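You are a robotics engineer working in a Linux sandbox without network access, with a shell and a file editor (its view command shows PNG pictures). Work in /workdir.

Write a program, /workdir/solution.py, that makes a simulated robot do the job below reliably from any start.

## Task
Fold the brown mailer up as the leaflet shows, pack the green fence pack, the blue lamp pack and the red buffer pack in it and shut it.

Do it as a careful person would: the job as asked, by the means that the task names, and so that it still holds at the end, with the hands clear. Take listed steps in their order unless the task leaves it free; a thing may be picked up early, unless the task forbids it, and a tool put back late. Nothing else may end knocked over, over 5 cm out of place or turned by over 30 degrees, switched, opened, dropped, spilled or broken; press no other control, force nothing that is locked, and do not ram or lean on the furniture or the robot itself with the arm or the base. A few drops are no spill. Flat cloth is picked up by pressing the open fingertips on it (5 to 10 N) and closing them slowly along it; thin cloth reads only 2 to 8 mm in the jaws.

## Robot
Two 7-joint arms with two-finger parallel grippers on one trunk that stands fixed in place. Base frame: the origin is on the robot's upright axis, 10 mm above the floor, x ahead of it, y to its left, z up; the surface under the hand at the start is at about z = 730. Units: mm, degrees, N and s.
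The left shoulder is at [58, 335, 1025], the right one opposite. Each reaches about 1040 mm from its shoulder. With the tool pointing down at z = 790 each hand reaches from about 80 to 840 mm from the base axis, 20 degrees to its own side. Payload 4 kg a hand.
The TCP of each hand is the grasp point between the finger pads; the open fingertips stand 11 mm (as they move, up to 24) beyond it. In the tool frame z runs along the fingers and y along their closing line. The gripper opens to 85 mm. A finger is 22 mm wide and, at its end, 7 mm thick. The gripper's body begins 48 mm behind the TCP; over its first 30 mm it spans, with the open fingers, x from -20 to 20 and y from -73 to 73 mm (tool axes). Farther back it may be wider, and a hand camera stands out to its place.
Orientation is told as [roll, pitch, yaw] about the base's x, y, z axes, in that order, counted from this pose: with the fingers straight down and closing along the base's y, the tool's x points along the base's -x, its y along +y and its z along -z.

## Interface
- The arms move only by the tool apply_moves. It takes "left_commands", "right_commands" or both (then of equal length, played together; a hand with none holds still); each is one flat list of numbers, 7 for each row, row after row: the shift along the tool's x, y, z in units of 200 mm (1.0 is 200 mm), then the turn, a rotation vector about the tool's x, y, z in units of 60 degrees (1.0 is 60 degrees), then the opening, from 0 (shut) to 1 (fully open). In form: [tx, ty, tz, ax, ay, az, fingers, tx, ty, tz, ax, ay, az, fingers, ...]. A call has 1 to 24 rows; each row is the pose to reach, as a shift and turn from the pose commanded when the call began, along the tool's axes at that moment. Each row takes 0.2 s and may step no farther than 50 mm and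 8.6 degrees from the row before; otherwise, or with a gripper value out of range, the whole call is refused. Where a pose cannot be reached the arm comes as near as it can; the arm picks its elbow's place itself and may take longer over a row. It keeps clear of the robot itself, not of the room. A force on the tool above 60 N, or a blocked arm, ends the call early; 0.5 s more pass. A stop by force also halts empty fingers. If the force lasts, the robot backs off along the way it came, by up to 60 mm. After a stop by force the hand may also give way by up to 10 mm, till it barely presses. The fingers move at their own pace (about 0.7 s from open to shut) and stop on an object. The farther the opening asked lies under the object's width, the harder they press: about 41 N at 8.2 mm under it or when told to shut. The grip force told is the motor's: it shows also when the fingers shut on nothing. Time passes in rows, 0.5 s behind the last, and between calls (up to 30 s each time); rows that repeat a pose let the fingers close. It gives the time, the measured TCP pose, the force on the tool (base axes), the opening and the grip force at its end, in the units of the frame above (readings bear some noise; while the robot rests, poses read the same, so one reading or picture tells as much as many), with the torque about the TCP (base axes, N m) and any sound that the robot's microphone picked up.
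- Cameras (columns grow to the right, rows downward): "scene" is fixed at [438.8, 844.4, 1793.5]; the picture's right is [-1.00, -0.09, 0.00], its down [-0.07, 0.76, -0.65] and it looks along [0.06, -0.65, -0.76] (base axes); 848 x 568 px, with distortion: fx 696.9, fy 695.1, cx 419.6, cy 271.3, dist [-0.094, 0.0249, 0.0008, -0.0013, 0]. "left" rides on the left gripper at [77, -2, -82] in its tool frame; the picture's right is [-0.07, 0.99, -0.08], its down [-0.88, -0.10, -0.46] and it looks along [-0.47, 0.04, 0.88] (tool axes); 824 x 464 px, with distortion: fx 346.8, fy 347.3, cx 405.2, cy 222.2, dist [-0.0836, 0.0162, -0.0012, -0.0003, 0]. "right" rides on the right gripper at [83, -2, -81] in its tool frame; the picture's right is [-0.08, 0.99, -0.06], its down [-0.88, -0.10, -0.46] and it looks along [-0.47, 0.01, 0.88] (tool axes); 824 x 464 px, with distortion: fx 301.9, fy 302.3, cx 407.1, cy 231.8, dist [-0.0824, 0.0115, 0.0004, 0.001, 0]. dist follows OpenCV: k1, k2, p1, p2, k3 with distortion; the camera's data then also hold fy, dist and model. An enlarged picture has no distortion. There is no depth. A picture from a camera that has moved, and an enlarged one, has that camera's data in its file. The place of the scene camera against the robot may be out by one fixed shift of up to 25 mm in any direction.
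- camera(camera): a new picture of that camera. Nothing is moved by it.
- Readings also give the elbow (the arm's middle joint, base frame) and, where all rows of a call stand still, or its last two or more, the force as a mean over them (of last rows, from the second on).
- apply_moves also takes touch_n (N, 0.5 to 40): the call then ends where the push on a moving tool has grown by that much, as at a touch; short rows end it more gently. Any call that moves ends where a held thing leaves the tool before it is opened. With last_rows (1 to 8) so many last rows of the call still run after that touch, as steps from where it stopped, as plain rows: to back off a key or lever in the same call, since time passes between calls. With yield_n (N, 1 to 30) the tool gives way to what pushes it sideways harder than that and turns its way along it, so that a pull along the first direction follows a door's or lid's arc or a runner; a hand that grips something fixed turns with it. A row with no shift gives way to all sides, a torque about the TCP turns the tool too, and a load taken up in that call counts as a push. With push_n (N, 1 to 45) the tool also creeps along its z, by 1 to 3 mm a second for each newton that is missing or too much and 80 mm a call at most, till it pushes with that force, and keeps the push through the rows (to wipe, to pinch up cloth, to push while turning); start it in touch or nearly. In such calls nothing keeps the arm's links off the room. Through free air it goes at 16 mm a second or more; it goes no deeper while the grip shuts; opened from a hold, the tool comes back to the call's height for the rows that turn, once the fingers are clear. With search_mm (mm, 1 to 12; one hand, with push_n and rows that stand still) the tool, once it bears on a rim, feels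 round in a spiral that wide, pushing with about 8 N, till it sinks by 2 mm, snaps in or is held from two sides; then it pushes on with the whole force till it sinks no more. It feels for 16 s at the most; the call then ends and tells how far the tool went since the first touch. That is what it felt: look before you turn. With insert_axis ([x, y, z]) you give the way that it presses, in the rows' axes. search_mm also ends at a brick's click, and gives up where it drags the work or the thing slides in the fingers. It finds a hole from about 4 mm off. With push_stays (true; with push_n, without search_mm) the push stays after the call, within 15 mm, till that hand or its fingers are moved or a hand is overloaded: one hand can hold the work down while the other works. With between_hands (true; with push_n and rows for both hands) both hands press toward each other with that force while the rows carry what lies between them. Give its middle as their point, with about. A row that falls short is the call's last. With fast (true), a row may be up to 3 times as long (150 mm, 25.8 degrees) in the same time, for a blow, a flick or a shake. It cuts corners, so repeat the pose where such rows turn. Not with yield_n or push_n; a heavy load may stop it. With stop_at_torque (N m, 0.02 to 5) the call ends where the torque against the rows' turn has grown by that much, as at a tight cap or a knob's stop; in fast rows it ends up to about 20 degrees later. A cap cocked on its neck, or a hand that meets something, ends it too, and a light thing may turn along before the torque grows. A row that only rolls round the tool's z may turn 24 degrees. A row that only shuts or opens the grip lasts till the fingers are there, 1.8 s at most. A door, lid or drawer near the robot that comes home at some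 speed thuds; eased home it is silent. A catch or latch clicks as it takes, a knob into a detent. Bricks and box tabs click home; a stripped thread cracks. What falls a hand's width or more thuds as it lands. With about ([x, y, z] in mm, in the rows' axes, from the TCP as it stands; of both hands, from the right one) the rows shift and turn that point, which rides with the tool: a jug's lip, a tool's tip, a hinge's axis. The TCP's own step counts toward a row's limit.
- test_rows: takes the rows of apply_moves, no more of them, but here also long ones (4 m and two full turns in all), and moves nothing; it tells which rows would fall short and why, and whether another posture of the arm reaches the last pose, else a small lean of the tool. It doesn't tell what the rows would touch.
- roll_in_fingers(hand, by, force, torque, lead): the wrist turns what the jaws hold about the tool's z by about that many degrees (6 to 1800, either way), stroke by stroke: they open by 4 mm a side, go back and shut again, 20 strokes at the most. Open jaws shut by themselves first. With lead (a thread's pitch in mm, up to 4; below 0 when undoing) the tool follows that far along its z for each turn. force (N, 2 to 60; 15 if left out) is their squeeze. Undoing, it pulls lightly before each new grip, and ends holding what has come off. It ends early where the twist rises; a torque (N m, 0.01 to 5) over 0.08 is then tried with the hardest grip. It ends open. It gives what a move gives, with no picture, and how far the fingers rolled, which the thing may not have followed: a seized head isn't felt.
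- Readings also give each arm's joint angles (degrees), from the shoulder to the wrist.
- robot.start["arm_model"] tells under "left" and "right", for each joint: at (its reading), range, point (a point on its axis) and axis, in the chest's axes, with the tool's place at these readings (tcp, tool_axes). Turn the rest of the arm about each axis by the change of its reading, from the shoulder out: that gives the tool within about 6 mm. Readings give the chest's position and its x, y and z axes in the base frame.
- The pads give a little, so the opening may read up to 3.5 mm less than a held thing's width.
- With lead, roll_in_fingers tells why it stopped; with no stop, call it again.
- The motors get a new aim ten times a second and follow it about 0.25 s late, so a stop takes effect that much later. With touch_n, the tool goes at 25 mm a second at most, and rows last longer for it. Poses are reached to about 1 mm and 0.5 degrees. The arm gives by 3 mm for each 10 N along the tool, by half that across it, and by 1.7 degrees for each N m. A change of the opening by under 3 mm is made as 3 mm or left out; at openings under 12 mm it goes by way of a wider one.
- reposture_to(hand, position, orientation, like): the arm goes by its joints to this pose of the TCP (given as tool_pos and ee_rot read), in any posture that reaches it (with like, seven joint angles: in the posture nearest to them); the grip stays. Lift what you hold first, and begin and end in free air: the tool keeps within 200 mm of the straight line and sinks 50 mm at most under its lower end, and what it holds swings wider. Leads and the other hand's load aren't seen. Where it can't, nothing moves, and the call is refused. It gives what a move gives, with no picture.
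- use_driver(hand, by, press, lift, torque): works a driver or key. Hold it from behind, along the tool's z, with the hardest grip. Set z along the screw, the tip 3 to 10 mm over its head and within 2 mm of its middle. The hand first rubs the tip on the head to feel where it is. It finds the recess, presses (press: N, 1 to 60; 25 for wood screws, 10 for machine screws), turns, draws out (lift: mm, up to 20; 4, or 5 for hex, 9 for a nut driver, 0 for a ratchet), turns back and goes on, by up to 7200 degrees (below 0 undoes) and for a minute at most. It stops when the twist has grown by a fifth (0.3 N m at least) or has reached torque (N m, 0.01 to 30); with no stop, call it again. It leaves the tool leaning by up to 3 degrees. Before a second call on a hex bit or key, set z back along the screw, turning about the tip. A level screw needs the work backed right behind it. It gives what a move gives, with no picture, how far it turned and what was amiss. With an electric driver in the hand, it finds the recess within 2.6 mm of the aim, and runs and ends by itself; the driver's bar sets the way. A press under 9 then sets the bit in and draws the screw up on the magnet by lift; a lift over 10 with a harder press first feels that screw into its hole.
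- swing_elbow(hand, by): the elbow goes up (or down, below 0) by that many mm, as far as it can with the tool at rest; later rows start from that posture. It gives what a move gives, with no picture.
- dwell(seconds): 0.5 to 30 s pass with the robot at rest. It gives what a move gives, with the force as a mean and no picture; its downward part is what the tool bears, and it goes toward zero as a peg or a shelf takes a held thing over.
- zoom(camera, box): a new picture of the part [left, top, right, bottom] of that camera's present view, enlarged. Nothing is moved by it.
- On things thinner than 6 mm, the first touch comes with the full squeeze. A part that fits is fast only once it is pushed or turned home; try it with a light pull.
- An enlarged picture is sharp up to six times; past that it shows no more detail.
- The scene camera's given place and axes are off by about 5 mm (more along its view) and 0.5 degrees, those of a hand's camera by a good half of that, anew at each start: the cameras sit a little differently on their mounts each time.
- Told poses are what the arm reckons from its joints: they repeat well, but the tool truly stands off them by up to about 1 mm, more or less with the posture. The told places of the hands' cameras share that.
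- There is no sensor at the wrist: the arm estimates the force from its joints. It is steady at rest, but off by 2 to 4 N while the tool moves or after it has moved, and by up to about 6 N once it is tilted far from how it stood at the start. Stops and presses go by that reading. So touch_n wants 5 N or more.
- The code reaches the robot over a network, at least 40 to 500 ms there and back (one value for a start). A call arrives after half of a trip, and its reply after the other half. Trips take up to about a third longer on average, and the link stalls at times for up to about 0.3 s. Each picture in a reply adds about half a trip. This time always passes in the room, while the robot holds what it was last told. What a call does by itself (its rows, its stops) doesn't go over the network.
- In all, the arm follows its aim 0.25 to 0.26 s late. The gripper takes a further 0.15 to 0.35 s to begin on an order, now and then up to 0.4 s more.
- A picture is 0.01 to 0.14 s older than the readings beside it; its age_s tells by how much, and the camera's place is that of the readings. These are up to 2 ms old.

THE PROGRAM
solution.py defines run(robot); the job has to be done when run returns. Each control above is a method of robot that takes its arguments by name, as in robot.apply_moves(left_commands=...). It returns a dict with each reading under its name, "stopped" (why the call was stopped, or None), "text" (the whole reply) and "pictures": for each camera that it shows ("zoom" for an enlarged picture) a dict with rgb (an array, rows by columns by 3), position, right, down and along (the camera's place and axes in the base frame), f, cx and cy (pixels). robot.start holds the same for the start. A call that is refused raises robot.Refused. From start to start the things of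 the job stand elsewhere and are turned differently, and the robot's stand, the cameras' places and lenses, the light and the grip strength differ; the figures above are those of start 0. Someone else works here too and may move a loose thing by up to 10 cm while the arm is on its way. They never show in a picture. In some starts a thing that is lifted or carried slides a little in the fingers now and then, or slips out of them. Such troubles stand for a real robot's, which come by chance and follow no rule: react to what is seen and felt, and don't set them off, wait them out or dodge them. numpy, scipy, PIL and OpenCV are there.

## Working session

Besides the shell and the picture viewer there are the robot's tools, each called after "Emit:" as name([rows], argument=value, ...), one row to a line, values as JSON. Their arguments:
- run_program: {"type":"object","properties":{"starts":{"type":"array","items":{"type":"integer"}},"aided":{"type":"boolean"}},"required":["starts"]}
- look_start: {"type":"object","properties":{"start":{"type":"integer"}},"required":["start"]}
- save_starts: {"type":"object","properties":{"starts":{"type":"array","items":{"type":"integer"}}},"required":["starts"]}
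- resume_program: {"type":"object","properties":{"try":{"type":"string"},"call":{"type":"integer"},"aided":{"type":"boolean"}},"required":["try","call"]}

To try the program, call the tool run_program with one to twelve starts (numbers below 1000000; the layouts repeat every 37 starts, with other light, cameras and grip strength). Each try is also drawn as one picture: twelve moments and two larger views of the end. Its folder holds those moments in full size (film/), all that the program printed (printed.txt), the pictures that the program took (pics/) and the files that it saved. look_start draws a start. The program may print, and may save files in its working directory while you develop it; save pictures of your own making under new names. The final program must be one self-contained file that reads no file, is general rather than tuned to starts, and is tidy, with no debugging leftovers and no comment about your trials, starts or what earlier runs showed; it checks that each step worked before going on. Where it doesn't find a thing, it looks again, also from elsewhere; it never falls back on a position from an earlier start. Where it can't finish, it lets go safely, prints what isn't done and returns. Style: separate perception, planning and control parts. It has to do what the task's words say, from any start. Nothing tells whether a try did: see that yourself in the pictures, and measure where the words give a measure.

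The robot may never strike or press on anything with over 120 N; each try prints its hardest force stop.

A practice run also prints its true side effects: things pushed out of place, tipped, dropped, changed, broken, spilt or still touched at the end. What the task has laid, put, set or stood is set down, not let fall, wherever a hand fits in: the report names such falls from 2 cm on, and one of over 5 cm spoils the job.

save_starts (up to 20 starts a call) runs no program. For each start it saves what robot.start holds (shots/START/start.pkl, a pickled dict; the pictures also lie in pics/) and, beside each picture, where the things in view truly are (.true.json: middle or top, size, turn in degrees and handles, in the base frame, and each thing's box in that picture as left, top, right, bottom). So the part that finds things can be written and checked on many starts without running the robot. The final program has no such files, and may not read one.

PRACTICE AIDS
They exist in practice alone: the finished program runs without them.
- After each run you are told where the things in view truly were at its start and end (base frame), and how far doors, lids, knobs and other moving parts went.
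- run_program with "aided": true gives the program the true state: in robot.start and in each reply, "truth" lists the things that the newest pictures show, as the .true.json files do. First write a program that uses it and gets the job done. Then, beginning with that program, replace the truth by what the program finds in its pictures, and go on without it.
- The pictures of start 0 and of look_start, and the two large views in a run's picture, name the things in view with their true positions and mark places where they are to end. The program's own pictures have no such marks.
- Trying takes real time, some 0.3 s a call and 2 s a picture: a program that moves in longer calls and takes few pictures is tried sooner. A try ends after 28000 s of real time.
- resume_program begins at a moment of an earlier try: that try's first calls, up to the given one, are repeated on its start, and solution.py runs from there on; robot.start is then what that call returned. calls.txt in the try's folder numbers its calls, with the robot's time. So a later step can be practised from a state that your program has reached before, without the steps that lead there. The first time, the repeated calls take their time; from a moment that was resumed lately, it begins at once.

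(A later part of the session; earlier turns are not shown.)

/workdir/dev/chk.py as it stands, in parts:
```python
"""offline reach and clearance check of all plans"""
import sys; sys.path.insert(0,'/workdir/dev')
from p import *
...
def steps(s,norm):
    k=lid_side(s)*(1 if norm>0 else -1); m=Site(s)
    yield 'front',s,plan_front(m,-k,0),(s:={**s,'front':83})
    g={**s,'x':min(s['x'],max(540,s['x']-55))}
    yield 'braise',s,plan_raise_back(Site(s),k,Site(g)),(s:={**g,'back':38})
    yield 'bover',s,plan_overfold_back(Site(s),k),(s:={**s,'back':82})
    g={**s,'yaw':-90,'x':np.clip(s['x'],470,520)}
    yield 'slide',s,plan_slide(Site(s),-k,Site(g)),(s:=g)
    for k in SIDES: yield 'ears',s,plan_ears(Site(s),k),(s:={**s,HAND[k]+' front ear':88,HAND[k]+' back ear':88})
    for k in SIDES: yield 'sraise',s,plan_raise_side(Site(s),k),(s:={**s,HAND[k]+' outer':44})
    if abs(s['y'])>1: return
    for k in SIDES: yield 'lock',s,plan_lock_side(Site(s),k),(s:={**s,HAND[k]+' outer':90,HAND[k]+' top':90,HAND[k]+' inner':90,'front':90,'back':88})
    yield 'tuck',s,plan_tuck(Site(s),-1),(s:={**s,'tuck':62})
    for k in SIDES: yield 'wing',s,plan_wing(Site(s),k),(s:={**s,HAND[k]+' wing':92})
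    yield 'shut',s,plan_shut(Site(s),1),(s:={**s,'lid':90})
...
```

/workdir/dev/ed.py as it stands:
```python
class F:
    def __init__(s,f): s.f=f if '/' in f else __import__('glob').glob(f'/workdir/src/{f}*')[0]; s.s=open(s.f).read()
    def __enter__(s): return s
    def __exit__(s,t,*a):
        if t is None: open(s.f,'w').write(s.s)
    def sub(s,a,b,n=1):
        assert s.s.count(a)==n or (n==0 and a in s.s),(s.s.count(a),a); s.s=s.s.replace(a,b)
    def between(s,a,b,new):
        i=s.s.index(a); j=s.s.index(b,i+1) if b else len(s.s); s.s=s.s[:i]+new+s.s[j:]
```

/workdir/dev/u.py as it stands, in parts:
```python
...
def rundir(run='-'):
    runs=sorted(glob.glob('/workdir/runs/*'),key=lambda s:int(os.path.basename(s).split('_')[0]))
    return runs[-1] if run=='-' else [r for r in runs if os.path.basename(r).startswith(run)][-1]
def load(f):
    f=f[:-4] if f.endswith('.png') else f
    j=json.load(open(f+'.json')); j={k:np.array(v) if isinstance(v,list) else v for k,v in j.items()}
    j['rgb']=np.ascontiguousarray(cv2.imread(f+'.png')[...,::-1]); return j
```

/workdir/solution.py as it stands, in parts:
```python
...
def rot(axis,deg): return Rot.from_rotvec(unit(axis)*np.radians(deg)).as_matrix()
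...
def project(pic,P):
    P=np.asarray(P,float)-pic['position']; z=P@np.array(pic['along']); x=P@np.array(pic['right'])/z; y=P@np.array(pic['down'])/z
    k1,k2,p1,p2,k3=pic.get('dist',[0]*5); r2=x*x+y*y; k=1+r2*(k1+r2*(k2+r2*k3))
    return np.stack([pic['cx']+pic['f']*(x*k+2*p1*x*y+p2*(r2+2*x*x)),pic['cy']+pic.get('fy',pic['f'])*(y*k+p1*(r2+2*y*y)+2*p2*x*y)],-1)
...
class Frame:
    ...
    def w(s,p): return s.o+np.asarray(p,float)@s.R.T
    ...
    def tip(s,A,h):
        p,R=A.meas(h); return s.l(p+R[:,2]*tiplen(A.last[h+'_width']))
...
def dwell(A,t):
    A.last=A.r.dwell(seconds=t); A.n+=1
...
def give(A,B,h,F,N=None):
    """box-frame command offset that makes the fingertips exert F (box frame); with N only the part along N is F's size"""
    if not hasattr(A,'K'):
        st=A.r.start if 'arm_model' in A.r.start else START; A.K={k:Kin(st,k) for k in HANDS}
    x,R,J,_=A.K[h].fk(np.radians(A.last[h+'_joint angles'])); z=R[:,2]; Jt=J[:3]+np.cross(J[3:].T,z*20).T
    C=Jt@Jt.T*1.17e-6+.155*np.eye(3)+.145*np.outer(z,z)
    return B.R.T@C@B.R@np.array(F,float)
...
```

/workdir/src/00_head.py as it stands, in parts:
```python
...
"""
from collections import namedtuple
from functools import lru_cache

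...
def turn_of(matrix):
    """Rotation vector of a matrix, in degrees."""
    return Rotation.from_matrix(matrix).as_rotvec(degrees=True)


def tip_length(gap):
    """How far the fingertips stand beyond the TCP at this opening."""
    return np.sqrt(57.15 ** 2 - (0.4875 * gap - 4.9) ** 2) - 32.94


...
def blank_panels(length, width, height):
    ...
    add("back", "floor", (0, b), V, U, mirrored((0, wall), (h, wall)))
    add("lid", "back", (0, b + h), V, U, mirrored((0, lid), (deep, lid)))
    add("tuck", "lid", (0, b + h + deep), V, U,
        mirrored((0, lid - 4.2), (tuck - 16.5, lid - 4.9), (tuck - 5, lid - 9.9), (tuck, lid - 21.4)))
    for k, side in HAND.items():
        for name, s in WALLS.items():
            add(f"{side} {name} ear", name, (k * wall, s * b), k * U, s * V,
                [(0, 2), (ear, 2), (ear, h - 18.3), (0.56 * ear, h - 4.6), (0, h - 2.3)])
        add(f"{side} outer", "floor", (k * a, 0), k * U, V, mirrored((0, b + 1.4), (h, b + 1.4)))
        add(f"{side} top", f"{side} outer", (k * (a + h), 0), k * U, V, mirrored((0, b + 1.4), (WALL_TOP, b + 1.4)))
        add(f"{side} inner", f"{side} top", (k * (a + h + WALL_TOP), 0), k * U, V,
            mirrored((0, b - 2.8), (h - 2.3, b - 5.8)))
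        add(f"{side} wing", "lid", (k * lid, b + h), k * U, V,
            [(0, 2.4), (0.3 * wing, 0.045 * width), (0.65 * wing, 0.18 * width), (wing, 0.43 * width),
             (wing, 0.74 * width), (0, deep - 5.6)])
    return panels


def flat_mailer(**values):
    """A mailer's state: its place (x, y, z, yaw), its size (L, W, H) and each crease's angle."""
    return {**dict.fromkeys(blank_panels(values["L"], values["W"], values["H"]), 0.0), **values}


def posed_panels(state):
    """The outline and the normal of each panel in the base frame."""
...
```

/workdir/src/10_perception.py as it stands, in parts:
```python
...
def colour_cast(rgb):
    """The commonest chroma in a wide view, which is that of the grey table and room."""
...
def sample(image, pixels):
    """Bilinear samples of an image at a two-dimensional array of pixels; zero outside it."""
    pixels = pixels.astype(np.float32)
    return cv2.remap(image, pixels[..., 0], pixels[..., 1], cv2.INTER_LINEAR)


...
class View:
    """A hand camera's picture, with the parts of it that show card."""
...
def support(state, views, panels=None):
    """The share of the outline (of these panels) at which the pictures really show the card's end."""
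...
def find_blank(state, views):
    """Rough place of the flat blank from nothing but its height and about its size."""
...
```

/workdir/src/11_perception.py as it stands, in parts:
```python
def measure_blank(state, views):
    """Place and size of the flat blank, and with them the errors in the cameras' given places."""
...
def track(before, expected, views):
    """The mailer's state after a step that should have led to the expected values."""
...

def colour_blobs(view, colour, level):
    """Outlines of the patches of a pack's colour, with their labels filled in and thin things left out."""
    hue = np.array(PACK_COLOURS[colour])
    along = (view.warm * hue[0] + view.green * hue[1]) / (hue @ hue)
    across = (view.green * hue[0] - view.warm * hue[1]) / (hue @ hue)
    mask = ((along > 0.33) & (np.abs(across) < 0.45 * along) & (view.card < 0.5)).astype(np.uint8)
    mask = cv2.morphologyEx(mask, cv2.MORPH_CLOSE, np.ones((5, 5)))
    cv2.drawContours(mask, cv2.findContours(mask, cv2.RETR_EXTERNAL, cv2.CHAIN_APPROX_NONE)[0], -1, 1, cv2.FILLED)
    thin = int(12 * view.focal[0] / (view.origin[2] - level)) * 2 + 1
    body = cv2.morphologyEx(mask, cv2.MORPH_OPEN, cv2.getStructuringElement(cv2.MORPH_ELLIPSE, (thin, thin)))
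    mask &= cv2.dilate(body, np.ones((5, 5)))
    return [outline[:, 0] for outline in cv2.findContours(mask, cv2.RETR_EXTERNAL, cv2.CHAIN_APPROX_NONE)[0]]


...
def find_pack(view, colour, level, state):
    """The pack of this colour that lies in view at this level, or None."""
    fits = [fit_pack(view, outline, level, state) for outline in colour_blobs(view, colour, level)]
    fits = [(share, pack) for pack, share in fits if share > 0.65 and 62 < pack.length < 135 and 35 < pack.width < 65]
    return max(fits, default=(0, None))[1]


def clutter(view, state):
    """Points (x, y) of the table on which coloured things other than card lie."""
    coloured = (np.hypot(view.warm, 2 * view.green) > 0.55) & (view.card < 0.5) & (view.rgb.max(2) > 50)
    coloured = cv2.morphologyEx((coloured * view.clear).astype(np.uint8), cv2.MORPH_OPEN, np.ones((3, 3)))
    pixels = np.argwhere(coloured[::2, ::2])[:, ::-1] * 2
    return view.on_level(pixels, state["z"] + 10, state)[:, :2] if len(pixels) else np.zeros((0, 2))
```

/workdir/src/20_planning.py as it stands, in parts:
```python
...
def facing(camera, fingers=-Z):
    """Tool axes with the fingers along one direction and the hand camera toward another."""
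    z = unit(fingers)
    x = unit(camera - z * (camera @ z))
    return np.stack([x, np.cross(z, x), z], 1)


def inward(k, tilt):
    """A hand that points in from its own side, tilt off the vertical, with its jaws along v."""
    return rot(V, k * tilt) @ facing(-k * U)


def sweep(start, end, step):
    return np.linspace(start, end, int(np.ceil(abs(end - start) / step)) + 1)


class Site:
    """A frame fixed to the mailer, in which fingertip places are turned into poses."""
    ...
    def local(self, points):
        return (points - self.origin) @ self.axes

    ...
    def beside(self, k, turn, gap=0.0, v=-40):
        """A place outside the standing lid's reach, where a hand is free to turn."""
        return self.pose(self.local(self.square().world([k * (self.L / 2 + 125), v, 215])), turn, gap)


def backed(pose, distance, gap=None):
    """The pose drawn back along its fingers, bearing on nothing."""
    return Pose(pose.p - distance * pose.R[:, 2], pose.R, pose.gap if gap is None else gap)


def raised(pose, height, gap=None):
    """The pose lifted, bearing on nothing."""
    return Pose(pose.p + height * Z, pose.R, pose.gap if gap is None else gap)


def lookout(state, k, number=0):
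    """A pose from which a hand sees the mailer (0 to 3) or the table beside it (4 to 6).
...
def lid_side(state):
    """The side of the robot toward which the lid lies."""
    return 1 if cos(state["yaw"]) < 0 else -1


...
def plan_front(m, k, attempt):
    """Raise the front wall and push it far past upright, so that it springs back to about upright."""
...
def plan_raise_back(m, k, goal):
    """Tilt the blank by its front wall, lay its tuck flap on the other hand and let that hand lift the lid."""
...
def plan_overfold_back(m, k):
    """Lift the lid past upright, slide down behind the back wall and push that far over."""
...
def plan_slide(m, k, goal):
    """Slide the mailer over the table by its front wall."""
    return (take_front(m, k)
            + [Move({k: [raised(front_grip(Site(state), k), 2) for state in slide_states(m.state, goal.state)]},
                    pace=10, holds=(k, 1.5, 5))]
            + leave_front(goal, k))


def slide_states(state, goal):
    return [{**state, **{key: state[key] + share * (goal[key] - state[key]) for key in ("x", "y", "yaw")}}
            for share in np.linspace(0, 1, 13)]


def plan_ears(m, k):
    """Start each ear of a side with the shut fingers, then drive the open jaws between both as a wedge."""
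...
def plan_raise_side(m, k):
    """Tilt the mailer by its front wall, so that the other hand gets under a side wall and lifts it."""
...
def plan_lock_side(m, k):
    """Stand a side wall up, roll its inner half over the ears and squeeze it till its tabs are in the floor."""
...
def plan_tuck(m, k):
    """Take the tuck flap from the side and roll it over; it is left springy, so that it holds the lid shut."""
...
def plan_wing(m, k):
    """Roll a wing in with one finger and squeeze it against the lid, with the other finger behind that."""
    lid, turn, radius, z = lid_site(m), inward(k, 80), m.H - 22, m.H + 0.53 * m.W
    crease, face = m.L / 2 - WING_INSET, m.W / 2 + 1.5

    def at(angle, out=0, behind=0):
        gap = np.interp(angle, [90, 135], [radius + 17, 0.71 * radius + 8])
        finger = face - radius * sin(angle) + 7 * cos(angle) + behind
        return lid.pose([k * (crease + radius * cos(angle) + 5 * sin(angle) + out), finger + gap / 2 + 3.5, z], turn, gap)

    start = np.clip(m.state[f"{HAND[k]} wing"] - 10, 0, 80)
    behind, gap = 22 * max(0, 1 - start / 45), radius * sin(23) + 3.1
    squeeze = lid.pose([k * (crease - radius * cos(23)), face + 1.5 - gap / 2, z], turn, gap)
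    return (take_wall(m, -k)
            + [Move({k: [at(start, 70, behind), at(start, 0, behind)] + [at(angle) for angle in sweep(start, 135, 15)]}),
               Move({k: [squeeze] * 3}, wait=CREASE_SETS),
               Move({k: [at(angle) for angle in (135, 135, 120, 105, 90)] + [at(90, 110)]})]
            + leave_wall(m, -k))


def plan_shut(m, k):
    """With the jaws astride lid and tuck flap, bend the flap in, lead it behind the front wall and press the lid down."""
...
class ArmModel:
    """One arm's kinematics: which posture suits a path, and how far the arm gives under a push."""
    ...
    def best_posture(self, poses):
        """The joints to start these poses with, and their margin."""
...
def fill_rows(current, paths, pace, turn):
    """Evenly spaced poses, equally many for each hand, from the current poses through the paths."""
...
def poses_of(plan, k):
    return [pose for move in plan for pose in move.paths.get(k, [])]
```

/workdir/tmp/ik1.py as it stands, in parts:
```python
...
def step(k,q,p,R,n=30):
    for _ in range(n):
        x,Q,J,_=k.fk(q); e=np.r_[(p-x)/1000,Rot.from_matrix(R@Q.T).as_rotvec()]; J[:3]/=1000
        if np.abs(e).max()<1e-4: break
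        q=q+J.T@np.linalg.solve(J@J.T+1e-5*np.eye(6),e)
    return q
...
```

```bash
cd /workdir && python3 - <<'X'
import sys; sys.path.insert(0,'/workdir/dev')
from ed import F
with F('11') as f: f.sub("share > 0.65","share > 0.75")
with F('20') as f:
    f.between('def slide_states','def plan_ears','''def slide_states(state, goal):
    """The places on the way, on which the shift leads and the turn follows."""
    return [{**state, **{key: state[key] + part * (goal[key] - state[key]) for key, part in
                         (("x", min(1, 2 * share)), ("y", min(1, 3 * share)), ("yaw", share))}}
            for share in np.linspace(0, 1, 13)]


def room_around(state, things):
    """How far the nearest of these points lies from the floor panel and the low parts of the side walls."""
    u, v = ((things - [state["x"], state["y"]]) @ rot(Z, state["yaw"])[:2, :2]).T
    left, right = (2 * state["H"] + 8 if state[f"{side} outer"] < 25 else 50 for side in HAND.values())
    beyond = np.maximum(u - right, -u - left) - state["L"] / 2
    return np.maximum(beyond, np.abs(v) - state["W"] / 2 - 5).min(initial=100)


def handier_place(state, nearest, things):
    """A place square before the robot, no nearer than given, to which the way is free; None if it gains little."""
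    def awkward(one):
        return 3 * abs(one["yaw"] - SQUARE) + max(abs(one["x"] - 490) - 10, 0) + 0.2 * max(abs(one["y"]) - 80, 0)

    def cost(one):
        return awkward(one) + 0.1 * np.hypot(one["x"] - state["x"], one["y"] - state["y"])

    places = [{**state, "x": state["x"] + x, "y": state["y"] + y, "yaw": yaw} for x in range(-60, 121, 20)
              for y in range(-60, 61, 20) for yaw in np.linspace(SQUARE, state["yaw"], 6) if state["x"] + x >= nearest]
    needed = min(10, room_around(state, things) - 2)
    best = next(place for place in sorted(places + [state], key=cost)
                if all(room_around(one, things) >= needed for one in slide_states(state, place)[::-1]))
    return best if awkward(best) < awkward(state) - 20 else None


''')
    f.sub('def lid_site(m):','''def over_pack(m, k, pack, height, gap):
    """An upright hand over a pack, with its jaws across it."""
    along = rot(Z, pack.yaw) @ U
    site = Site(m.state, np.array([pack.x, pack.y, m.state["z"]]), np.eye(3))
    return site.pose(height * Z, facing(along * np.sign(along @ [0.5, k, 0])), gap)


def plan_pack(m, k, pack, below):
    """Take a pack by its long sides and set it down in the middle of the tray, on those below it."""
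    gap, held, turn = pack.width - 4, (k, pack.width - 8, pack.width + 4), inward(k, 0)
    high, rest = m.H + 28, CARD + below * PACK_HEIGHT + PACK_GRIP

    def tray(u, v, z, opening=gap):
        return m.pose([k * u, v, z], turn, opening)

    down = [tray(0, 0, z) for z in (*sweep(high - 5, rest + 14, 5), *sweep(rest + 12, CARD - 4, 2))]
    return [Move({k: [over_pack(m, k, pack, 35, pack.width + 12)]}, pace=25),
            Move({k: [over_pack(m, k, pack, PACK_GRIP, pack.width + 12)]}, pace=5, touch=8),
            Move({k: [over_pack(m, k, pack, PACK_GRIP, gap)]}, holds=held),
            Move({k: [over_pack(m, k, pack, 30, gap)]}, pace=8, holds=held),
            Move({k: [over_pack(m, k, pack, high, gap), tray(m.L / 2 + 80, -25, high), tray(0, -25, high), tray(0, 0, high)]},
                 pace=25, holds=held),
            Move({k: down}, touch=6, anchors=True), Move({k: [raised(down[-1], 0, pack.width + 6)]}),
            Move({k: [raised(down[-1], 20, pack.width + 6)]}, pace=8),
            Move({k: [raised(down[-1], m.H, 20), tray(0, -25, high, 20), tray(m.L / 2 + 100, -25, high + 30, 20)]}, pace=25)]


def lid_site(m):''')
    f.sub("springs back less\n","springs back less\nPACK_GRIP = 5         # height of the fingertips over the underside of a pack that they hold\n")
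X
cat > src/30_control.py <<'X'

# ======================================================================================
# Control
# ======================================================================================

UPRIGHT = np.diag([-1.0, 1.0, -1.0])   # tool axes at zero roll, pitch and yaw


class Trouble(Exception):
    """A step cannot go on as planned."""


class Arms:
    """Plays plans on the robot and keeps track of what each hand was last told."""

    def __init__(self, robot):
        self.robot, self.reply, self.heard = robot, robot.start, ""
        self.models = {k: ArmModel(robot.start, k) for k in SIDES}
        self.aims = {k: self.pose(k) for k in SIDES}
        self.casts = {}

    def reading(self, k, name):
        return np.array(self.reply[f"{HAND[k]}_{name}"], float)

    def pose(self, k):
        axes = Rotation.from_euler("xyz", self.reading(k, "ee_rot"), degrees=True).as_matrix() @ UPRIGHT
        return Pose(self.reading(k, "tool_pos"), axes, float(np.clip(self.reading(k, "width"), 0, OPEN)))

    def call(self, control, **arguments):
        try:
            self.reply = getattr(self.robot, control)(**arguments)
        except self.robot.Refused as refusal:
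            raise Trouble(f"the robot refused: {refusal}") from None
        self.heard += str(self.reply.get("heard") or "")

    def view(self, k):
        picture = self.robot.camera(camera=HAND[k])["pictures"][HAND[k]]
        if k not in self.casts:
            self.casts[k] = colour_cast(picture["rgb"])
        return View(HAND[k], picture, self.casts[k], self.pose(k))

    def send(self, rows, **options):
        """One call of rows; gives why it was stopped, if it was."""
        for k, poses in rows.items():
            aim = self.aims[k]
            options[f"{HAND[k]}_commands"] = [float(number) for pose in poses for number in (
                *(pose.p - aim.p) @ aim.R / 200, *turn_of(aim.R.T @ pose.R) / 60, np.clip(pose.gap / OPEN, 0, 1))]
        self.call("apply_moves", **options)
        self.aims.update({k: poses[-1] for k, poses in rows.items()})
        wanted, stopped = dict(self.aims), self.reply["stopped"]
        short = [k for k in rows if f"{HAND[k]} hand out of reach" in self.reply["text"]]
        for k in SIDES if stopped else short:
            self.aims[k] = self.pose(k)._replace(gap=wanted[k].gap)
        for k in short:
            if np.linalg.norm(wanted[k].p - self.aims[k].p) > 25 or np.abs(wanted[k].R - self.aims[k].R).max() > 0.15:
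                raise Trouble(f"the {HAND[k]} hand fell short")
        if stopped and len(rows) == 1 and (LET_GO in stopped or "touch_n" in options):
            # A stop leaves both arms slack where they are, so the idle one has to take up its hold again.
            for k in set(SIDES) - set(rows):
                if np.linalg.norm(wanted[k].p - self.aims[k].p) > 2:
                    self.follow({k: [wanted[k]]})
        return stopped

    def follow(self, paths, pace=45, touch=None):
        """Move through the poses; gives whether a touch ended that early."""
        rows, first = fill_rows(self.aims, paths, pace, 8), 0
        for _ in range(40):
            part = {k: poses[first:first + 24] for k, poses in rows.items()}
            if not all(part.values()):
                return False
            stopped = self.send(part, **({"touch_n": touch} if touch else {}))
            if not stopped:
                first += 24
            elif LET_GO in stopped:
                first += int(re.search(r"row (\d+)|$", stopped).group(1) or 1) - 1
            elif touch:
                return True
            else:
                raise Trouble(stopped)
        raise Trouble("the arms keep stopping")

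    def play(self, plan):
        shifts, self.heard = {k: np.zeros(3) for k in SIDES}, ""
        for move in plan:
            joints = {k: self.reading(k, "joint angles") for k in SIDES}
            paths = {k: [pose._replace(p=pose.p + shifts[k] + self.models[k].give(joints[k], pose.push)) for pose in path]
                     for k, path in move.paths.items()}
            touched = self.follow(paths, move.pace, move.touch)
            if move.anchors:
                shifts.update({k: self.pose(k).p - path[-1].p for k, path in move.paths.items()})
            elif touched:
                raise Trouble("something is in the way")
            if move.holds and not self.holds(*move.holds):
                raise Trouble(f"the {HAND[move.holds[0]]} hand does not hold what it should")
            if move.wait:
                self.call("dwell", seconds=move.wait)

    def holds(self, k, least, most):
        return least <= self.reading(k, "width") <= most and self.reading(k, "grip_force") > 5

    def take_posture(self, k, pose, joints):
        orientation = Rotation.from_matrix(pose.R @ UPRIGHT).as_euler("xyz", degrees=True)
        self.call("reposture_to", hand=HAND[k], position=pose.p.tolist(), orientation=orientation.tolist(), like=joints.tolist())
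        self.aims[k] = pose._replace(gap=self.aims[k].gap)

    def prepare(self, plans):
        """Pick the first plan that both arms can follow with ease, else the easiest, and pose the arms for it."""
        options = []
        for plan in plans:
            postures = {k: self.models[k].best_posture([self.aims[k]] + poses_of(plan, k) + [self.aims[k]]) for k in SIDES}
            options.append((min(margin for _, margin in postures.values()), plan, postures))
            if options[-1][0] >= 8:
                break
        _, plan, postures = max(options, key=lambda option: option[0])
        for k, (joints, _) in postures.items():
            if np.abs(joints - self.reading(k, "joint angles")).max() > 6:
                self.take_posture(k, self.aims[k], joints)
        return plan

    def withdraw(self):
        """Stop pushing, loosen the grips and draw both hands back along their fingers."""
        here = {k: self.pose(k) for k in SIDES}
        loose = {k: raised(pose, 0, pose.gap + 14 * self.holds(k, 1, OPEN)) for k, pose in here.items()}
        self.follow({k: [pose] * 4 + [backed(pose, 70)] for k, pose in loose.items()}, pace=15)

X
cat > src/40_job.py <<'X'

# ======================================================================================
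# The job
# ======================================================================================

TRIES = 4


class Job:
    """Goes through the leaflet's steps; after each one it looks at the mailer, and repeats what did not work."""

    def __init__(self, robot):
        self.arms = Arms(robot)
        self.state = flat_mailer(x=480, y=0, z=738, yaw=SQUARE, L=212, W=129, H=73)
        self.nearest = None      # the least x at which the mailer is known to have table under it
        self.clicked = set()
        self.packed = []

    def steps(self):
        """Each step's name, what it does at an attempt, and the test that it is done."""
        def folded(least, *keys):
            return lambda: all(self.state[key] >= least for key in keys)

        yield "find the mailer", self.survey, lambda: self.nearest is not None
        yield "fold the front wall up", self.fold_front, folded(74, "front")
        yield "lift the back wall", self.raise_back, folded(22, "back")
        yield "fold the back wall up", self.fold_back, folded(74, "back")
        yield "square the mailer up", self.square_up, None
        for k, side in HAND.items():
            yield f"fold the {side} ears in", partial(self.fold_ears, k), folded(70, *ear_keys(k))
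        for k, side in HAND.items():
            yield f"lift the {side} wall", partial(self.raise_side, k), folded(28, f"{side} outer")
        yield "square the mailer up", self.square_up, None
        for k, side in HAND.items():
            yield f"lock the {side} wall", partial(self.lock_side, k), partial(self.is_locked, k)
        for colour in PACK_COLOURS:
            yield f"put the {colour} pack in", partial(self.put_in, colour), lambda c=colour: c in self.packed
        yield "fold the tuck flap", self.fold_tuck, folded(45, "tuck")
        for k, side in HAND.items():
            yield f"fold the {side} wing", partial(self.fold_wing, k), folded(84, f"{side} wing")
        yield "shut the lid", self.shut, folded(80, "lid")

    def look_from(self, number):
        self.arms.follow({k: [lookout(self.state, k, number)] for k in SIDES})
        return [self.arms.view(k) for k in SIDES]

    def observe(self, expected):
        views = self.look_from(0)
        self.state = track(self.state, expected, views)
        return views

    def perform(self, plans, expected):
        """Play one of the plans, then see what has become of the mailer."""
        try:
            self.arms.play(self.arms.prepare(plans))
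        except Trouble as trouble:
            print(f"  interrupted: {trouble}")
            self.arms.withdraw()
        return self.observe(expected)

    def survey(self, attempt):
        for k in SIDES:
            pose = lookout(self.state, k)
            self.arms.take_posture(k, pose, self.arms.models[k].best_posture([pose])[0])
        found = find_blank(self.state, self.look_from([0, 1, 5, 6][attempt]))
        if found:
            self.state = found
            views = [view for number in (1, 2, 3, 0) for view in self.look_from(number)]
            self.state = measure_blank(found, views)
            if support(self.state, views) > 0.7:
                self.nearest = self.state["x"] - 61

    def fold_front(self, attempt):
        k = -lid_side(self.state)
        self.perform([plan_front(Site(self.state), hand, attempt) for hand in (k, -k)], {"front": 82})

    def raise_back(self, attempt):
        k, x = lid_side(self.state), min(self.state["x"], max(520, self.nearest + 20))
        goal = Site({**self.state, "x": x})
        self.perform([plan_raise_back(Site(self.state), hand, goal) for hand in (k, -k)], {"x": x, "back": 36, "lid": 3})

    def fold_back(self, attempt):
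        k = lid_side(self.state)
        self.perform([plan_overfold_back(Site(self.state), hand) for hand in (k, -k)], {"back": 81, "lid": 3})

    def square_up(self, attempt):
        if handier_place(self.state, self.nearest, np.zeros((0, 2))):
            things = np.concatenate([clutter(view, self.state) for view in self.look_from(4)])
            self.observe({})
            goal, k = handier_place(self.state, self.nearest, things), -lid_side(self.state)
            if goal:
                self.perform([plan_slide(Site(self.state), hand, Site(goal)) for hand in (k, -k)],
                             {key: goal[key] for key in PLACE})

    def fold_ears(self, k, attempt):
        self.perform([plan_ears(Site(self.state), k)], dict.fromkeys(ear_keys(k), 88))

    def raise_side(self, k, attempt):
        self.perform([plan_raise_side(Site(self.state), k)], {f"{HAND[k]} outer": 42})

    def lock_side(self, k, attempt):
        self.perform([plan_lock_side(Site(self.state), k)], {"front": 90, "back": 89, **dict.fromkeys(side_keys(k), 90)})
        if "click" in self.arms.heard:
            self.clicked.add(k)

    def is_locked(self, k):
        return k in self.clicked and self.state[f"{HAND[k]} outer"] > 82

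    def locate(self, colour):
        """A pack on the table, and the hand on whose side it lies."""
        for number in (4, 5, 6, 1, 2):
            for view in self.look_from(number):
                pack = find_pack(view, colour, self.state["z"], self.state)
                if pack:
                    return (1 if pack.y < self.state["y"] else -1), pack
        raise Trouble(f"the {colour} pack is nowhere to be seen")

    def put_in(self, colour, attempt):
        m = Site(self.state)
        k, pack = self.locate(colour)
        self.arms.prepare([plan_pack(m, k, pack, 0)])
        for _ in range(3):
            self.arms.follow({k: [over_pack(m, k, pack, 120, OPEN)]})
            seen, pack = pack, find_pack(self.arms.view(k), colour, self.state["z"], self.state)
            if not pack:
                return
            if np.hypot(pack.x - seen.x, pack.y - seen.y) < 20:
                break
        views = self.perform([plan_pack(m, k, pack, len(self.packed))], {})
        if in_tray(colour, self.state, views, len(self.packed)):
            self.packed.append(colour)

    def fold_tuck(self, attempt):
        self.perform([plan_tuck(Site(self.state), k) for k in SIDES], {"tuck": 60})

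    def fold_wing(self, k, attempt):
        self.perform([plan_wing(Site(self.state), k)], {f"{HAND[k]} wing": 92})

    def shut(self, attempt):
        self.perform([plan_shut(Site(self.state), k) for k in SIDES], {"lid": 90, "tuck": 90})


def run(robot):
    job = Job(robot)
    steps = list(job.steps())
    for number, (name, act, done) in enumerate(steps):
        print(name)
        for attempt in range(TRIES):
            try:
                act(attempt)
            except Trouble as trouble:
                print(f"  interrupted: {trouble}")
            if done is None or done():
                break
        else:
            print("Not done: " + ", ".join(step[0] for step in steps[number:]))
            return
    print("The mailer is folded, packed and shut.")
X
python3 - <<'X'
import sys; sys.path.insert(0,'/workdir/dev')
from ed import F
with F('00') as f:
    f.sub("from collections","import re\nfrom collections"); f.sub("import lru_cache","import lru_cache, partial")
    f.sub("def flat_mailer(",'''def ear_keys(k):
    return [f"{HAND[k]} {wall} ear" for wall in WALLS]


def side_keys(k):
    return [f"{HAND[k]} {part}" for part in ("outer", "top", "inner")]


def flat_mailer(''')
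with F('30') as f: f.sub("pitch and yaw\n",'pitch and yaw\nLET_GO = "held thing left"             # also told when bare fingertips merely lift off a surface\n')
with F('11') as f:
    f.between('def colour_blobs','    mask = cv2.morphologyEx(mask, cv2.MORPH_CLOSE','''def colour_mask(view, colour):
    hue = np.array(PACK_COLOURS[colour])
    along = (view.warm * hue[0] + view.green * hue[1]) / (hue @ hue)
    across = (view.green * hue[0] - view.warm * hue[1]) / (hue @ hue)
    return ((along > 0.33) & (np.abs(across) < 0.45 * along) & (view.card < 0.5)).astype(np.uint8)


def colour_blobs(view, colour, level):
    """Outlines of the patches of a pack's colour, with their labels filled in and thin things left out."""
''')
    f.sub("cv2.morphologyEx(mask, cv2.MORPH_CLOSE","cv2.morphologyEx(colour_mask(view, colour), cv2.MORPH_CLOSE")
    f.sub("def clutter(",'''def in_tray(colour, state, views, below):
    """Whether a pack's colour shows in the tray, on top of so many packs."""
    u, v = np.meshgrid(np.arange(12, state["L"] - 12, 2) - state["L"] / 2, np.arange(4, state["W"] - 4, 2) - state["W"] / 2)
    grid = np.stack([u, v, np.full(u.shape, CARD + (below + 1) * PACK_HEIGHT)], -1)
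    grid = grid @ rot(Z, state["yaw"]).T + [state["x"], state["y"], state["z"]]
    return any(4 * sample(colour_mask(view, colour), view.project(grid, state)).sum() > 600 for view in views)


def clutter(''')
X
cat > dev/hook.py <<'X'

# ---- dev hook
import pickle
_SH={'front wall':'front','back wall':'back','left outer wall':'left outer','right outer wall':'right outer','left wall top':'left top','right wall top':'right top','left inner wall':'left inner','right inner wall':'right inner','left lid wing':'left wing','right lid wing':'right wing','tuck flap':'tuck','lid flap':'tuck'}
def _ab(k): return {'front':'F','back':'B'}.get(k,''.join(w[0] for w in k.split()) if ' ' in k else k)
class _Spy:
    def __init__(s,r): s.r=r; s.n=_CALL; s.T={}; s.start=r.start; s.Refused=r.Refused; s.log=[]; s.pics=[]
    def __getattr__(s,name):
        def f(**kw):
            o=getattr(s.r,name)(**kw); s.n+=1
            for t in o.get('truth',[]): s.T[t['name']]=t
            if name=='apply_moves':
                if o['stopped'] and 'held thing' not in o['stopped'] and 'as was asked' not in o['stopped']: print('   stop',s.n,o['stopped'][:90])
                for l in o['text'].split('\n'):
                    if 'out of reach' in l: print('   !',s.n,l.replace('out of reach, approached as far as the arm can','OOR')[:130])
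            return o
        return f
def _truth(T,s):
    t={}; R=rot(Z,s['yaw'])
    for n,e in T.items():
        if n.endswith(' ear') and abs(e['axis'][2])>.3: a=np.array(e['axis'])@R; a*=np.sign(a[2]); t[n.split()[3]]=90+np.degrees(np.arctan2(a[1],a[2]))*(1 if 'front' in n else -1)
    for n,e in T.items():
        if n=='brown mailer': t.update(x=e['centre'][0],y=e['centre'][1],yaw=e['yaw'])
        elif 'now' in e and n.startswith('brown'): t[_SH.get(n[13:],n[13:])]=e['now']
    return t
def _trace(job,tag):
    A=job.arms; m=Site(job.state); t=_truth({e['name']:e for e in A.reply.get('truth',[])},job.state); o=f'{A.robot.n} {tag}'
    for k in SIDES:
        p=A.pose(k); tip=m.local(p.p+p.R[:,2]*tip_length(p.gap))
        if tip[2]<235 or p.gap<80: o+=f" {'LR'[k>0]}{np.round(tip).astype(int).tolist()}g{p.gap:.1f}f{np.round(A.reading(k,'ft_force')@m.axes).astype(int).tolist()}".replace(', ',',')
    for k,v in t.items():
        if abs(v-job.tl.get(k,0))>1.4: o+=f' {_ab(k)}={v:.0f}'; job.tl[k]=v
    open('trace.txt','a').write(o+(f" [{A.reply['heard']}]" if A.reply.get('heard') else '')+'\n')
_run=run
def run(robot):
    spy=_Spy(robot); J=Job; init,steps,obs,view,follow,survey,prep=J.__init__,J.steps,J.observe,Arms.view,Arms.follow,J.survey,Arms.prepare; jobs=[]
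    if _SAVED: spy.start={**robot.dwell(seconds=.5),**{k:robot.start.get(k,v) for k,v in _SAVED['start'].items()}}; spy.n+=1
    def init2(s,r):
        init(s,r); jobs.append(s); s.tl={}
        if _SAVED: s.__dict__.update(_SAVED['job']); s.arms.casts=_SAVED['casts']
    def steps2(s):
        for i,(name,act,done) in enumerate(steps(s)):
            def act2(a,i=i,act=act,name=name):
                open('trace.txt','a').write(f'== {i} {name} {a}\n')
                pickle.dump(dict(step=i,attempt=a,call=spy.n,job={k:v for k,v in s.__dict__.items() if k!='arms'},casts=s.arms.casts,start={k:spy.start[k] for k in ('arm_model','chest axes','chest position')}),open('steps.pkl','ab'))
                s.tag=f'{i}{"abcdefgh"[a]}'; act(a)
            if _FIRST<=i<=_LAST: yield name,act2,done
    def view2(s,k):
        v=view(s,k); v.rec=(spy.n,HAND[k],s.casts[k],tuple(s.pose(k))); pickle.dump((v.rec,jobs[0].tag,dict(spy.T)),open('views.pkl','ab')); return v
    def report(s,expected):
        t=_truth(spy.T,s.state); o=f' {s.tag}@{spy.n}'
        for k,v in s.state.items():
            if k in t and (abs(t[k]-v)>(2.2 if k in PLACE else 3.5)): o+=f' {_ab(k)}={t[k]:.0f}({v-t[k]:+.0f})'
            elif k in expected or (k in ('front','back') and abs(v-s.before[k])>2): o+=f' {_ab(k)}{"=" if k in t else "~"}{t.get(k,v):.0f}'
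        _print(o,s.arms.heard)
    def obs2(s,expected,*a,**kw):
        s.before=dict(s.state); spy.T={}; views=obs(s,expected,*a,**kw)
        if spy.T and _SCENE: spy.camera(camera='scene')
        pickle.dump((s.tag,s.before,expected,[v.rec for v in views],dict(spy.T),s.state),open('obs.pkl','ab')); report(s,expected); return views
    def survey2(s,a):
        survey(s,a); m=spy.T.get('brown mailer'); _print(' '.join(f'{k}={s.state[k]:.0f}' for k in ('x','y','yaw','L','W','H')),m and np.round(np.array([s.state[k] for k in ('x','y','z','yaw','L','W')])-[*m['centre'],m['yaw'],*m['size'][:2]]+[0,0,1.5,0,0,0],1))
    def follow2(s,*a,**kw):
        try: return follow(s,*a,**kw)
        finally: _trace(jobs[0],'')
    J.__init__,J.steps,J.observe,Arms.view,Arms.follow,J.survey=init2,steps2,obs2,view2,follow2,survey2
    _run(spy)
_print=print
def print(*a):
    if str(a[0]).startswith((' ','Not','The')): _print(*[str(x)[:150] for x in a])
X
cat > dev/mk <<'X'
#!/usr/bin/env python3
"""mk [final] | mk [last=N] [from=RUN:STEP[:ATTEMPT]] [scene=0]"""
import sys,glob,pickle,re
sys.path.insert(0,'/workdir/dev'); from u import rundir
o=dict(a.split('=') if '=' in a else (a,1) for a in sys.argv[1:])
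s='\n\n\n'.join(open(f).read().strip('\n') for f in sorted(glob.glob('/workdir/src/*.py')))+'\n'
if 'final' not in o:
    saved=None; first=call=0
    if 'from' in o:
        r,first,*a=o['from'].split(':'); first=int(first); f=open(rundir(r)+'/steps.pkl','rb')
        while not saved or (saved['step'],saved['attempt'])!=(first,int(a[0]) if a else 0): saved=pickle.load(f)
        call=saved['call']; print(rundir(r).split('/')[-1],'call',call)
    s+=f"import pickle\n_FIRST,_LAST,_CALL,_SCENE={first},{o.get('last',99)},{call},{o.get('scene',1)}\n_SAVED=pickle.loads({pickle.dumps(saved)!r})\n"+open('/workdir/dev/hook.py').read()
open('/workdir/solution.py','w').write(s); exec(compile(s,'solution.py','exec'),{})
X
chmod +x dev/mk; dev/mk
sed -i "s/    if abs(s\['y'\])>1: return/    if norm<0: return/" dev/chk.py; python3 dev/chk.py r
```

```text
480 0 -90: lockL(9 q7 m3:10/19@-70) lockR(9 q7 m4:10/19@-70)
480 0 -90:
547 126 -149: braiseR(1 q4 m4:12/15@-70) boverR(-15 qm m3:6/15@-70) lockL(-1 q7 m3:10/19@-70) shutL(10 q7 m15:2/3@-70) shutR(-339 qm m3:6/8@-50)
547 126 -149: frontR(-7 qe m7:0/4@-90) braiseL(-2606 qm m4:12/15@-70) braiseR(-8 qe m15:0/2@-90) boverL(-2490 qm m3:14/15@-90) slideR(-6 qe m0:10/11@-90)
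591 -9 -62: lockL(11 q7 m3:10/19@-70) lockR(9 q7 m4:10/19@-70)
591 -9 -62: frontR(-182 qm m15:1/2@-90) braiseL(11 qe m15:0/2@-90) braiseR(-1498 qm m4:11/14@-90) boverR(-1482 qm m2:10/31@-90)
382 -165 -80: frontL(7 qm m17:3/8@-90) frontR(-5 q4 m7:0/4@-90) braiseR(-128 qm m6:0/1@-90) boverL(3 qm m2:23/30@-10) slideR(6 q4 m2:0/1@-90) sraiseL(12 qe m10:0/1@-90) lockR(-3 qz m4:11/19@-90) tuckR(7 q4 m15:0/2@-90) wingR(7 q4 m9:0/2@-90)
382 -165 -80: frontL(-2 qe m7:0/4@-90) braiseL(-29 qm m18:4/8@-90) slideL(-11 qm m0:3/8@-70) sraiseL(12 qe m10:0/1@-90)
568 118 -67: lockL(-0 q7 m3:10/19@-70) shutL(11 q7 m15:2/3@-70) shutR(-276 qm m3:6/8@-30)
568 118 -67: frontR(-640 qm m2:1/2@-90) braiseR(-1283 qm m4:11/14@-90) boverR(-1267 qm m2:10/32@-90)
518 -63 -53: lockR(5 q7 m4:10/19@-70)
518 -63 -53: frontL(9 qe m7:0/4@-90) braiseL(1 qe m15:0/2@-90) braiseR(-1732 qm m4:10/13@-90) boverR(-1663 qm m2:10/32@-90) slideL(11 qe m2:0/1@-90)
590 0 -90: frontL(-1 qm m16:0/4@-50) lockL(10 q7 m3:10/19@-70) lockR(10 q7 m4:10/19@-70)
590 0 -90: frontR(-1 qm m16:0/4@-50)
380 150 -120: frontL(-2 q4 m7:0/4@-90) frontR(-10 qm m17:4/9@-90) braiseL(-70 qm m3:2/3@-90) braiseR(9 q4 m14:8/11@-90) boverR(-31 qm m2:9/30@-30) slideL(6 q4 m2:0/1@-90) lockL(-2 q7 m3:10/19@-70) lockL(8 q4 m18:0/2@-90) wingL(8 q4 m9:0/2@-90) shutL(9 q7 m15:2/3@-70) shutR(-128 qm m3:6/8@-10)
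380 150 -120: frontR(-33 qm m0:3/4@-30) braiseL(11 q6 m14:14/15@-90) braiseR(-32 qe m15:0/2@-70) boverL(3 q6 m3:14/15@-90) boverR(1 q4 m5:0/1@-70) slideR(-24 qe m2:0/1@-90)
380 -100 -130: braiseL(0 qm m18:2/6@-90) braiseR(4 q4 m13:15/16@-90) boverR(-7 q4 m3:8/15@-50) lockR(2 q7 m4:10/19@-70) tuckR(11 q4 m15:0/2@-90) wingR(11 q4 m9:0/2@-90)
380 -100 -130: frontL(4 qe m13:0/2@-90) frontR(2 qe m7:0/4@-90) braiseL(-442 qm m4:11/14@-90) braiseR(-11 qe m12:1/2@-90) boverL(-468 qm m2:10/32@-90) boverR(4 q4 m5:0/1@-90) slideR(-15 q1 m8:2/3@-30)
400 100 -55: braiseL(11 q4 m13:15/16@-90) braiseR(2 qm m18:2/6@-90) boverL(-7 qm m3:6/15@-10) lockL(2 q7 m3:10/19@-70) lockL(11 q4 m18:0/2@-90) wingL(11 q4 m9:0/2@-90) shutR(11 qe m3:6/8@-70)
400 100 -55: frontL(-5 qe m7:0/4@-90) frontR(5 qe m13:0/2@-90) braiseL(-0 qm m0:6/10@-10) braiseR(-338 qm m4:10/13@-90) boverL(10 q4 m5:0/1@-90) boverR(-315 qm m2:10/31@-90) slideL(-0 qm m0:6/10@-10)
580 -150 -125: lockR(-1 qz m4:11/19@-90)
580 -150 -125: frontL(-1038 qm m2:1/2@-90) braiseL(-2283 qm m4:10/13@-70) boverL(-2178 qm m2:10/31@-90)
```

```bash
cd /workdir && python3 - <<'X'
import sys; sys.path.insert(0,'/workdir/dev')
from ed import F
with F('20') as f:
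    f.between('def handier_place','def plan_ears','''def footprint(state):
    """The convex outline of the mailer as seen from above."""
    return cv2.convexHull(np.concatenate([outline[:, :2] for outline, _ in posed_panels(state).values()]).astype(np.float32))


def handier_place(state, table, things):
    """A place square before the robot, within the known table, to which the way is free; None if it gains little."""
    def awkward(one):
        return 3 * abs(one["yaw"] - SQUARE) + max(abs(one["x"] - 495) - 15, 0) + 0.6 * max(abs(one["y"]) - 30, 0)

    def cost(one):
        return awkward(one) + 0.1 * np.hypot(one["x"] - state["x"], one["y"] - state["y"])

    def free(one):
        floor = posed_panels(one)["floor"][0][:, :2].tolist()
        return room_around(one, things) >= needed and all(cv2.pointPolygonTest(table, at, True) > -15 for at in floor)

    needed = min(10, room_around(state, things) - 2)
    places = [{**state, "x": state["x"] + x, "y": state["y"] + y, "yaw": yaw} for x in range(-80, 121, 20)
              for y in range(-120, 121, 20) for yaw in sweep(SQUARE, state["yaw"], 8)]
    places = sorted((place for place in places if awkward(place) < awkward(state) - 20), key=cost)
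    return next((place for place in places if all(map(free, slide_states(state, place)[:0:-1]))), None)


''')
    f.between('    hold = goal.pose([0, -m.W / 2 + 47','    return (take_front','    hold = goal.pose([0, 0, CARD], inward(-k, 0), 40, -25 * Z)\n    above = raised(hold, m.H + 20)\n')
    f.sub("goal.beside(-k, facing(V), OPEN)","goal.beside(-k, inward(-k, 20), 40)")
with F('40') as f:
    f.sub("self.nearest = None      # the least x at which the mailer is known to have table under it","self.table = None        # where the blank lay at first, and so where there is sure to be table")
    f.sub('self.nearest = self.state["x"] - 61','self.table = footprint(self.state)')
    f.sub('''min(self.state["x"], max(520, self.nearest + 20))''','''self.state["x"]
        x -= 0 if attempt else np.clip(x - 520, 0, 45)''')
    f.sub("self.nearest","self.table",0)
X
dev/mk
```

```text
(no output)
```

Emit:
run_program(starts=[19], aided=true)

```text
start 19: the program ran to its end; ended at 598 s after 294 calls; force stops 0; side effects: none; picture: runs/046_start19/film.png
truly, at the start (base frame, mm): brown mailer middle [515.0, -13.0, 743.0], turned -103.0 degrees; green fence pack middle [534.0, -325.0, 749.0], turned 155.0 degrees; brown mailer inside top [519.0, -14.0, 744.0], turned -103.0 degrees; blue lamp pack middle [382.0, 306.0, 750.0], turned 89.0 degrees; red buffer pack middle [464.0, 337.0, 749.0], turned -88.0 degrees; brown mailer left inner wall middle [563.0, 195.0, 743.0], turned to 0.0 degrees (shut 90.0, open 0.0); brown mailer left front ear middle [448.0, 139.0, 743.0], turned to -0.0 degrees (shut 90.0, open 0.0); brown mailer left wall top middle [555.0, 160.0, 743.0], turned to 0.0 degrees (shut 90.0, open 0.0); brown mailer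 left outer wall middle [546.0, 123.0, 743.0], turned to 0.0 degrees (shut 90.0, open 0.0); blue plug middle [546.0, 464.0, 748.0], turned 102.0 degrees; brown mailer right outer wall middle [484.0, -149.0, 743.0], turned to 0.0 degrees (shut 90.0, open 0.0); brown mailer right wall top middle [475.0, -185.0, 743.0], turned to 0.0 degrees (shut 90.0, open 0.0); brown mailer right front ear middle [388.0, -119.0, 743.0], turned to -0.0 degrees (shut 90.0, open 0.0); brown mailer right inner wall middle [467.0, -220.0, 743.0], turned to 0.0 degrees (shut 90.0, open 0.0); brown mailer left back ear middle [641.0, 94.0, 743.0], turned to 0.0 degrees (shut 90.0, open 0.0); yellow plug middle [578.0, 486.0, 748.0], turned 103.0 degrees
truly, at the end (base frame, mm): brown mailer middle [493.0, -36.0, 743.0], turned -89.0 degrees; green fence pack middle [534.0, -325.0, 749.0], turned 155.0 degrees; brown mailer inside top [497.0, -36.0, 744.0], turned -89.0 degrees; blue lamp pack middle [382.0, 306.0, 750.0], turned 89.0 degrees; red buffer pack middle [464.0, 337.0, 749.0], turned -88.0 degrees; brown mailer right lid wing middle [585.0, -153.0, 874.0], turned to 0.8 degrees (shut 90.0, open 0.0); brown mailer left lid wing middle [581.0, 86.0, 873.0], turned to -1.4 degrees (shut 90.0, open 0.0); brown mailer right inner wall middle [497.0, -234.0, 798.0], turned to 1.1 degrees (shut 90.0, open 0.0); brown mailer left wall top middle [489.0, 112.0, 799.0], turned to 38.0 degrees (shut 90.0, open 0.0); brown mailer left inner wall middle [490.0, 80.0, 812.0], turned to 73.0 degrees (shut 90.0, open 0.0); brown mailer right wall top middle [496.0, -203.0, 778.0], turned to 1.0 degrees (shut 90.0, open 0.0); brown mailer tuck flap middle [601.0, -34.0, 967.0], turned to -0.9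 degrees (shut 90.0, open 0.0); brown mailer right back ear middle [538.0, -138.0, 780.0], turned to 89.0 degrees (shut 90.0, open 0.0); brown mailer right outer wall middle [495.0, -171.0, 760.0], turned to 30.0 degrees (shut 90.0, open 0.0); brown mailer left outer wall middle [490.0, 91.0, 769.0], turned to 51.5 degrees (shut 90.0, open 0.0); brown mailer right front ear middle [454.0, -139.0, 778.0], turned to 90.6 degrees (shut 90.0, open 0.0)
truly, parts that move: brown mailer left inner wall turns from 90 (shut) to 0 (open) degrees: 0 at the start, -0.1 to 123.3 on the way, 73 at the end; brown mailer left front ear turns from 90 (shut) to 0 (open) degrees: -0 at the start, -12.6 to 150.8 on the way, 89.5 at the end; brown mailer left wall top turns from 90 (shut) to 0 (open) degrees: 0 at the start, 0 to 73.7 on the way, 38 at the end; brown mailer left outer wall turns from 90 (shut) to 0 (open) degrees: 0 at the start, 0 to 90.5 on the way, 51.5 at the end; brown mailer right outer wall turns from 90 (shut) to 0 (open) degrees: 0 at the start, 0 to 78.6 on the way, 30 at the end; brown mailer right wall top turns from 90 (shut) to 0 (open) degrees: 0 at the start, 0 to 7.2 on the way, 1 at the end; brown mailer right front ear turns from 90 (shut) to 0 (open) degrees: -0 at the start, -12.6 to 153.5 on the way, 90.6 at the end; brown mailer right inner wall turns from 90 (shut) to 0 (open) degrees: 0 at the start, 0 to 6.4 on the way, 1.1 at the end
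x=514 y=-12 yaw=-103 L=211 W=134 H=68 [-0.8  0.5 -0.8  0.1 -0.   0.2]
 1a@42 F=83 
 2a@67 B=33 lid~-1 x=517 
 3a@80 B=80 lid=1 
 4a@87 
 4a@100 B=77 x=494 y=-7 yaw=-90 
 5a@117 F=78 B=74 lfe=90 lbe=89 
 6a@133 rfe=92 rbe=89 
 7a@152 lo=39 
 8a@172 ro=40 
 10a@201 F=84 B=80 lo=51 lt=40(+11) li=65(+19) 
 10b@232 F=84 B=80 lo=51 lt=41(+9) li=70(+13) 
 10c@263 F=84 B=80 lo=51 lt=37(+11) li=72(+11) 
 10d@294 F=84 B=80 lo=52 lt=38(+11) li=73(+8) 
Not done: lock the left wall, lock the right wall, put the green pack in, put the blue pack in, put the red pack in, fold the tuck flap, fold the left
```

```bash
cd /workdir && cat > dev/t <<'X'
#!/usr/bin/env python3
"""t RUN STEP [ATT] : trace of a step"""
import sys; sys.path.insert(0,'/workdir/dev'); from u import rundir
for b in open(rundir(sys.argv[1])+'/trace.txt').read().split('== ')[1:]:
    w=b.split('\n')[0].split()
    if w[0] in sys.argv[2].split(',') and w[-1]==(sys.argv[3] if len(sys.argv)>3 else '0'): print(b,end='')
X
chmod +x dev/t; dev/t - 10
```

```text
10 lock the left wall 0
174  R[102,-7,95]g24.5f[2,1,2]
175  R[103,0,28]g24.5f[1,1,1]
176  R[103,0,27]g2.8f[2,1,1] rfe=89
178  L[-115,-10,123]g0.0f[-3,0,1] R[103,0,27]g2.8f[2,2,-1] y=-8 li=4 rfe=91 rbe=91 lt=5 lo=86
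180  L[-115,-11,123]g0.0f[-3,0,1] R[104,0,7]g2.8f[3,3,28] F=92 B=91 ro=36
181  L[-93,-11,40]g58.1f[2,1,2] R[103,0,7]g3.1f[2,2,29] lt=69 li=72 lo=90 ro=34
183  L[-101,-11,20]g9.1f[-1,-2,-1] R[103,0,7]g3.1f[1,2,27] li=112
185  L[-101,-11,20]g9.1f[1,1,-1] R[103,0,6]g3.1f[1,1,27]
186  L[-101,-11,21]g22.0f[0,1,-1] R[103,0,6]g3.1f[1,2,27] li=109 lt=67
187  L[-101,-16,82]g22.0f[0,1,-1] R[103,0,6]g3.1f[1,2,26] li=105 lw=-2
188  L[-101,0,82]g0.0f[0,0,-2] R[103,0,6]g3.1f[1,2,27] li=103
189  L[-101,0,83]g0.0f[0,0,-2] R[103,0,6]g3.1f[1,2,28] lt=66
190  L[-99,0,72]g0.0f[2,2,32] R[103,0,6]g3.1f[1,3,27] lt=73 li=90
191  L[-102,0,74]g0.0f[-1,1,-1] R[103,0,6]g3.1f[1,2,27] li=88
192  L[-102,0,96]g0.0f[-1,2,0] R[103,0,6]g3.1f[1,2,27] lt=71
193  L[-231,-37,214]g0.0f[1,0,-1] R[103,0,6]g3.1f[2,3,27]
194  L[-231,-37,214]g0.0f[1,0,-1] R[103,0,7]g3.1f[2,2,1] lt=40
195  L[-231,-37,214]g0.0f[1,0,-1] R[103,0,8]g24.1f[-1,2,3] F=84 B=80 y=-15 ro=30 rbe=89
196  L[-231,-37,214]g0.0f[1,0,-1] R[102,-7,75]g24.1f[1,2,0]
197  L[-231,-37,214]g0.0f[1,-1,0] R[230,-43,235]g24.1f[0,1,0] li=65 lo=51
198 
```

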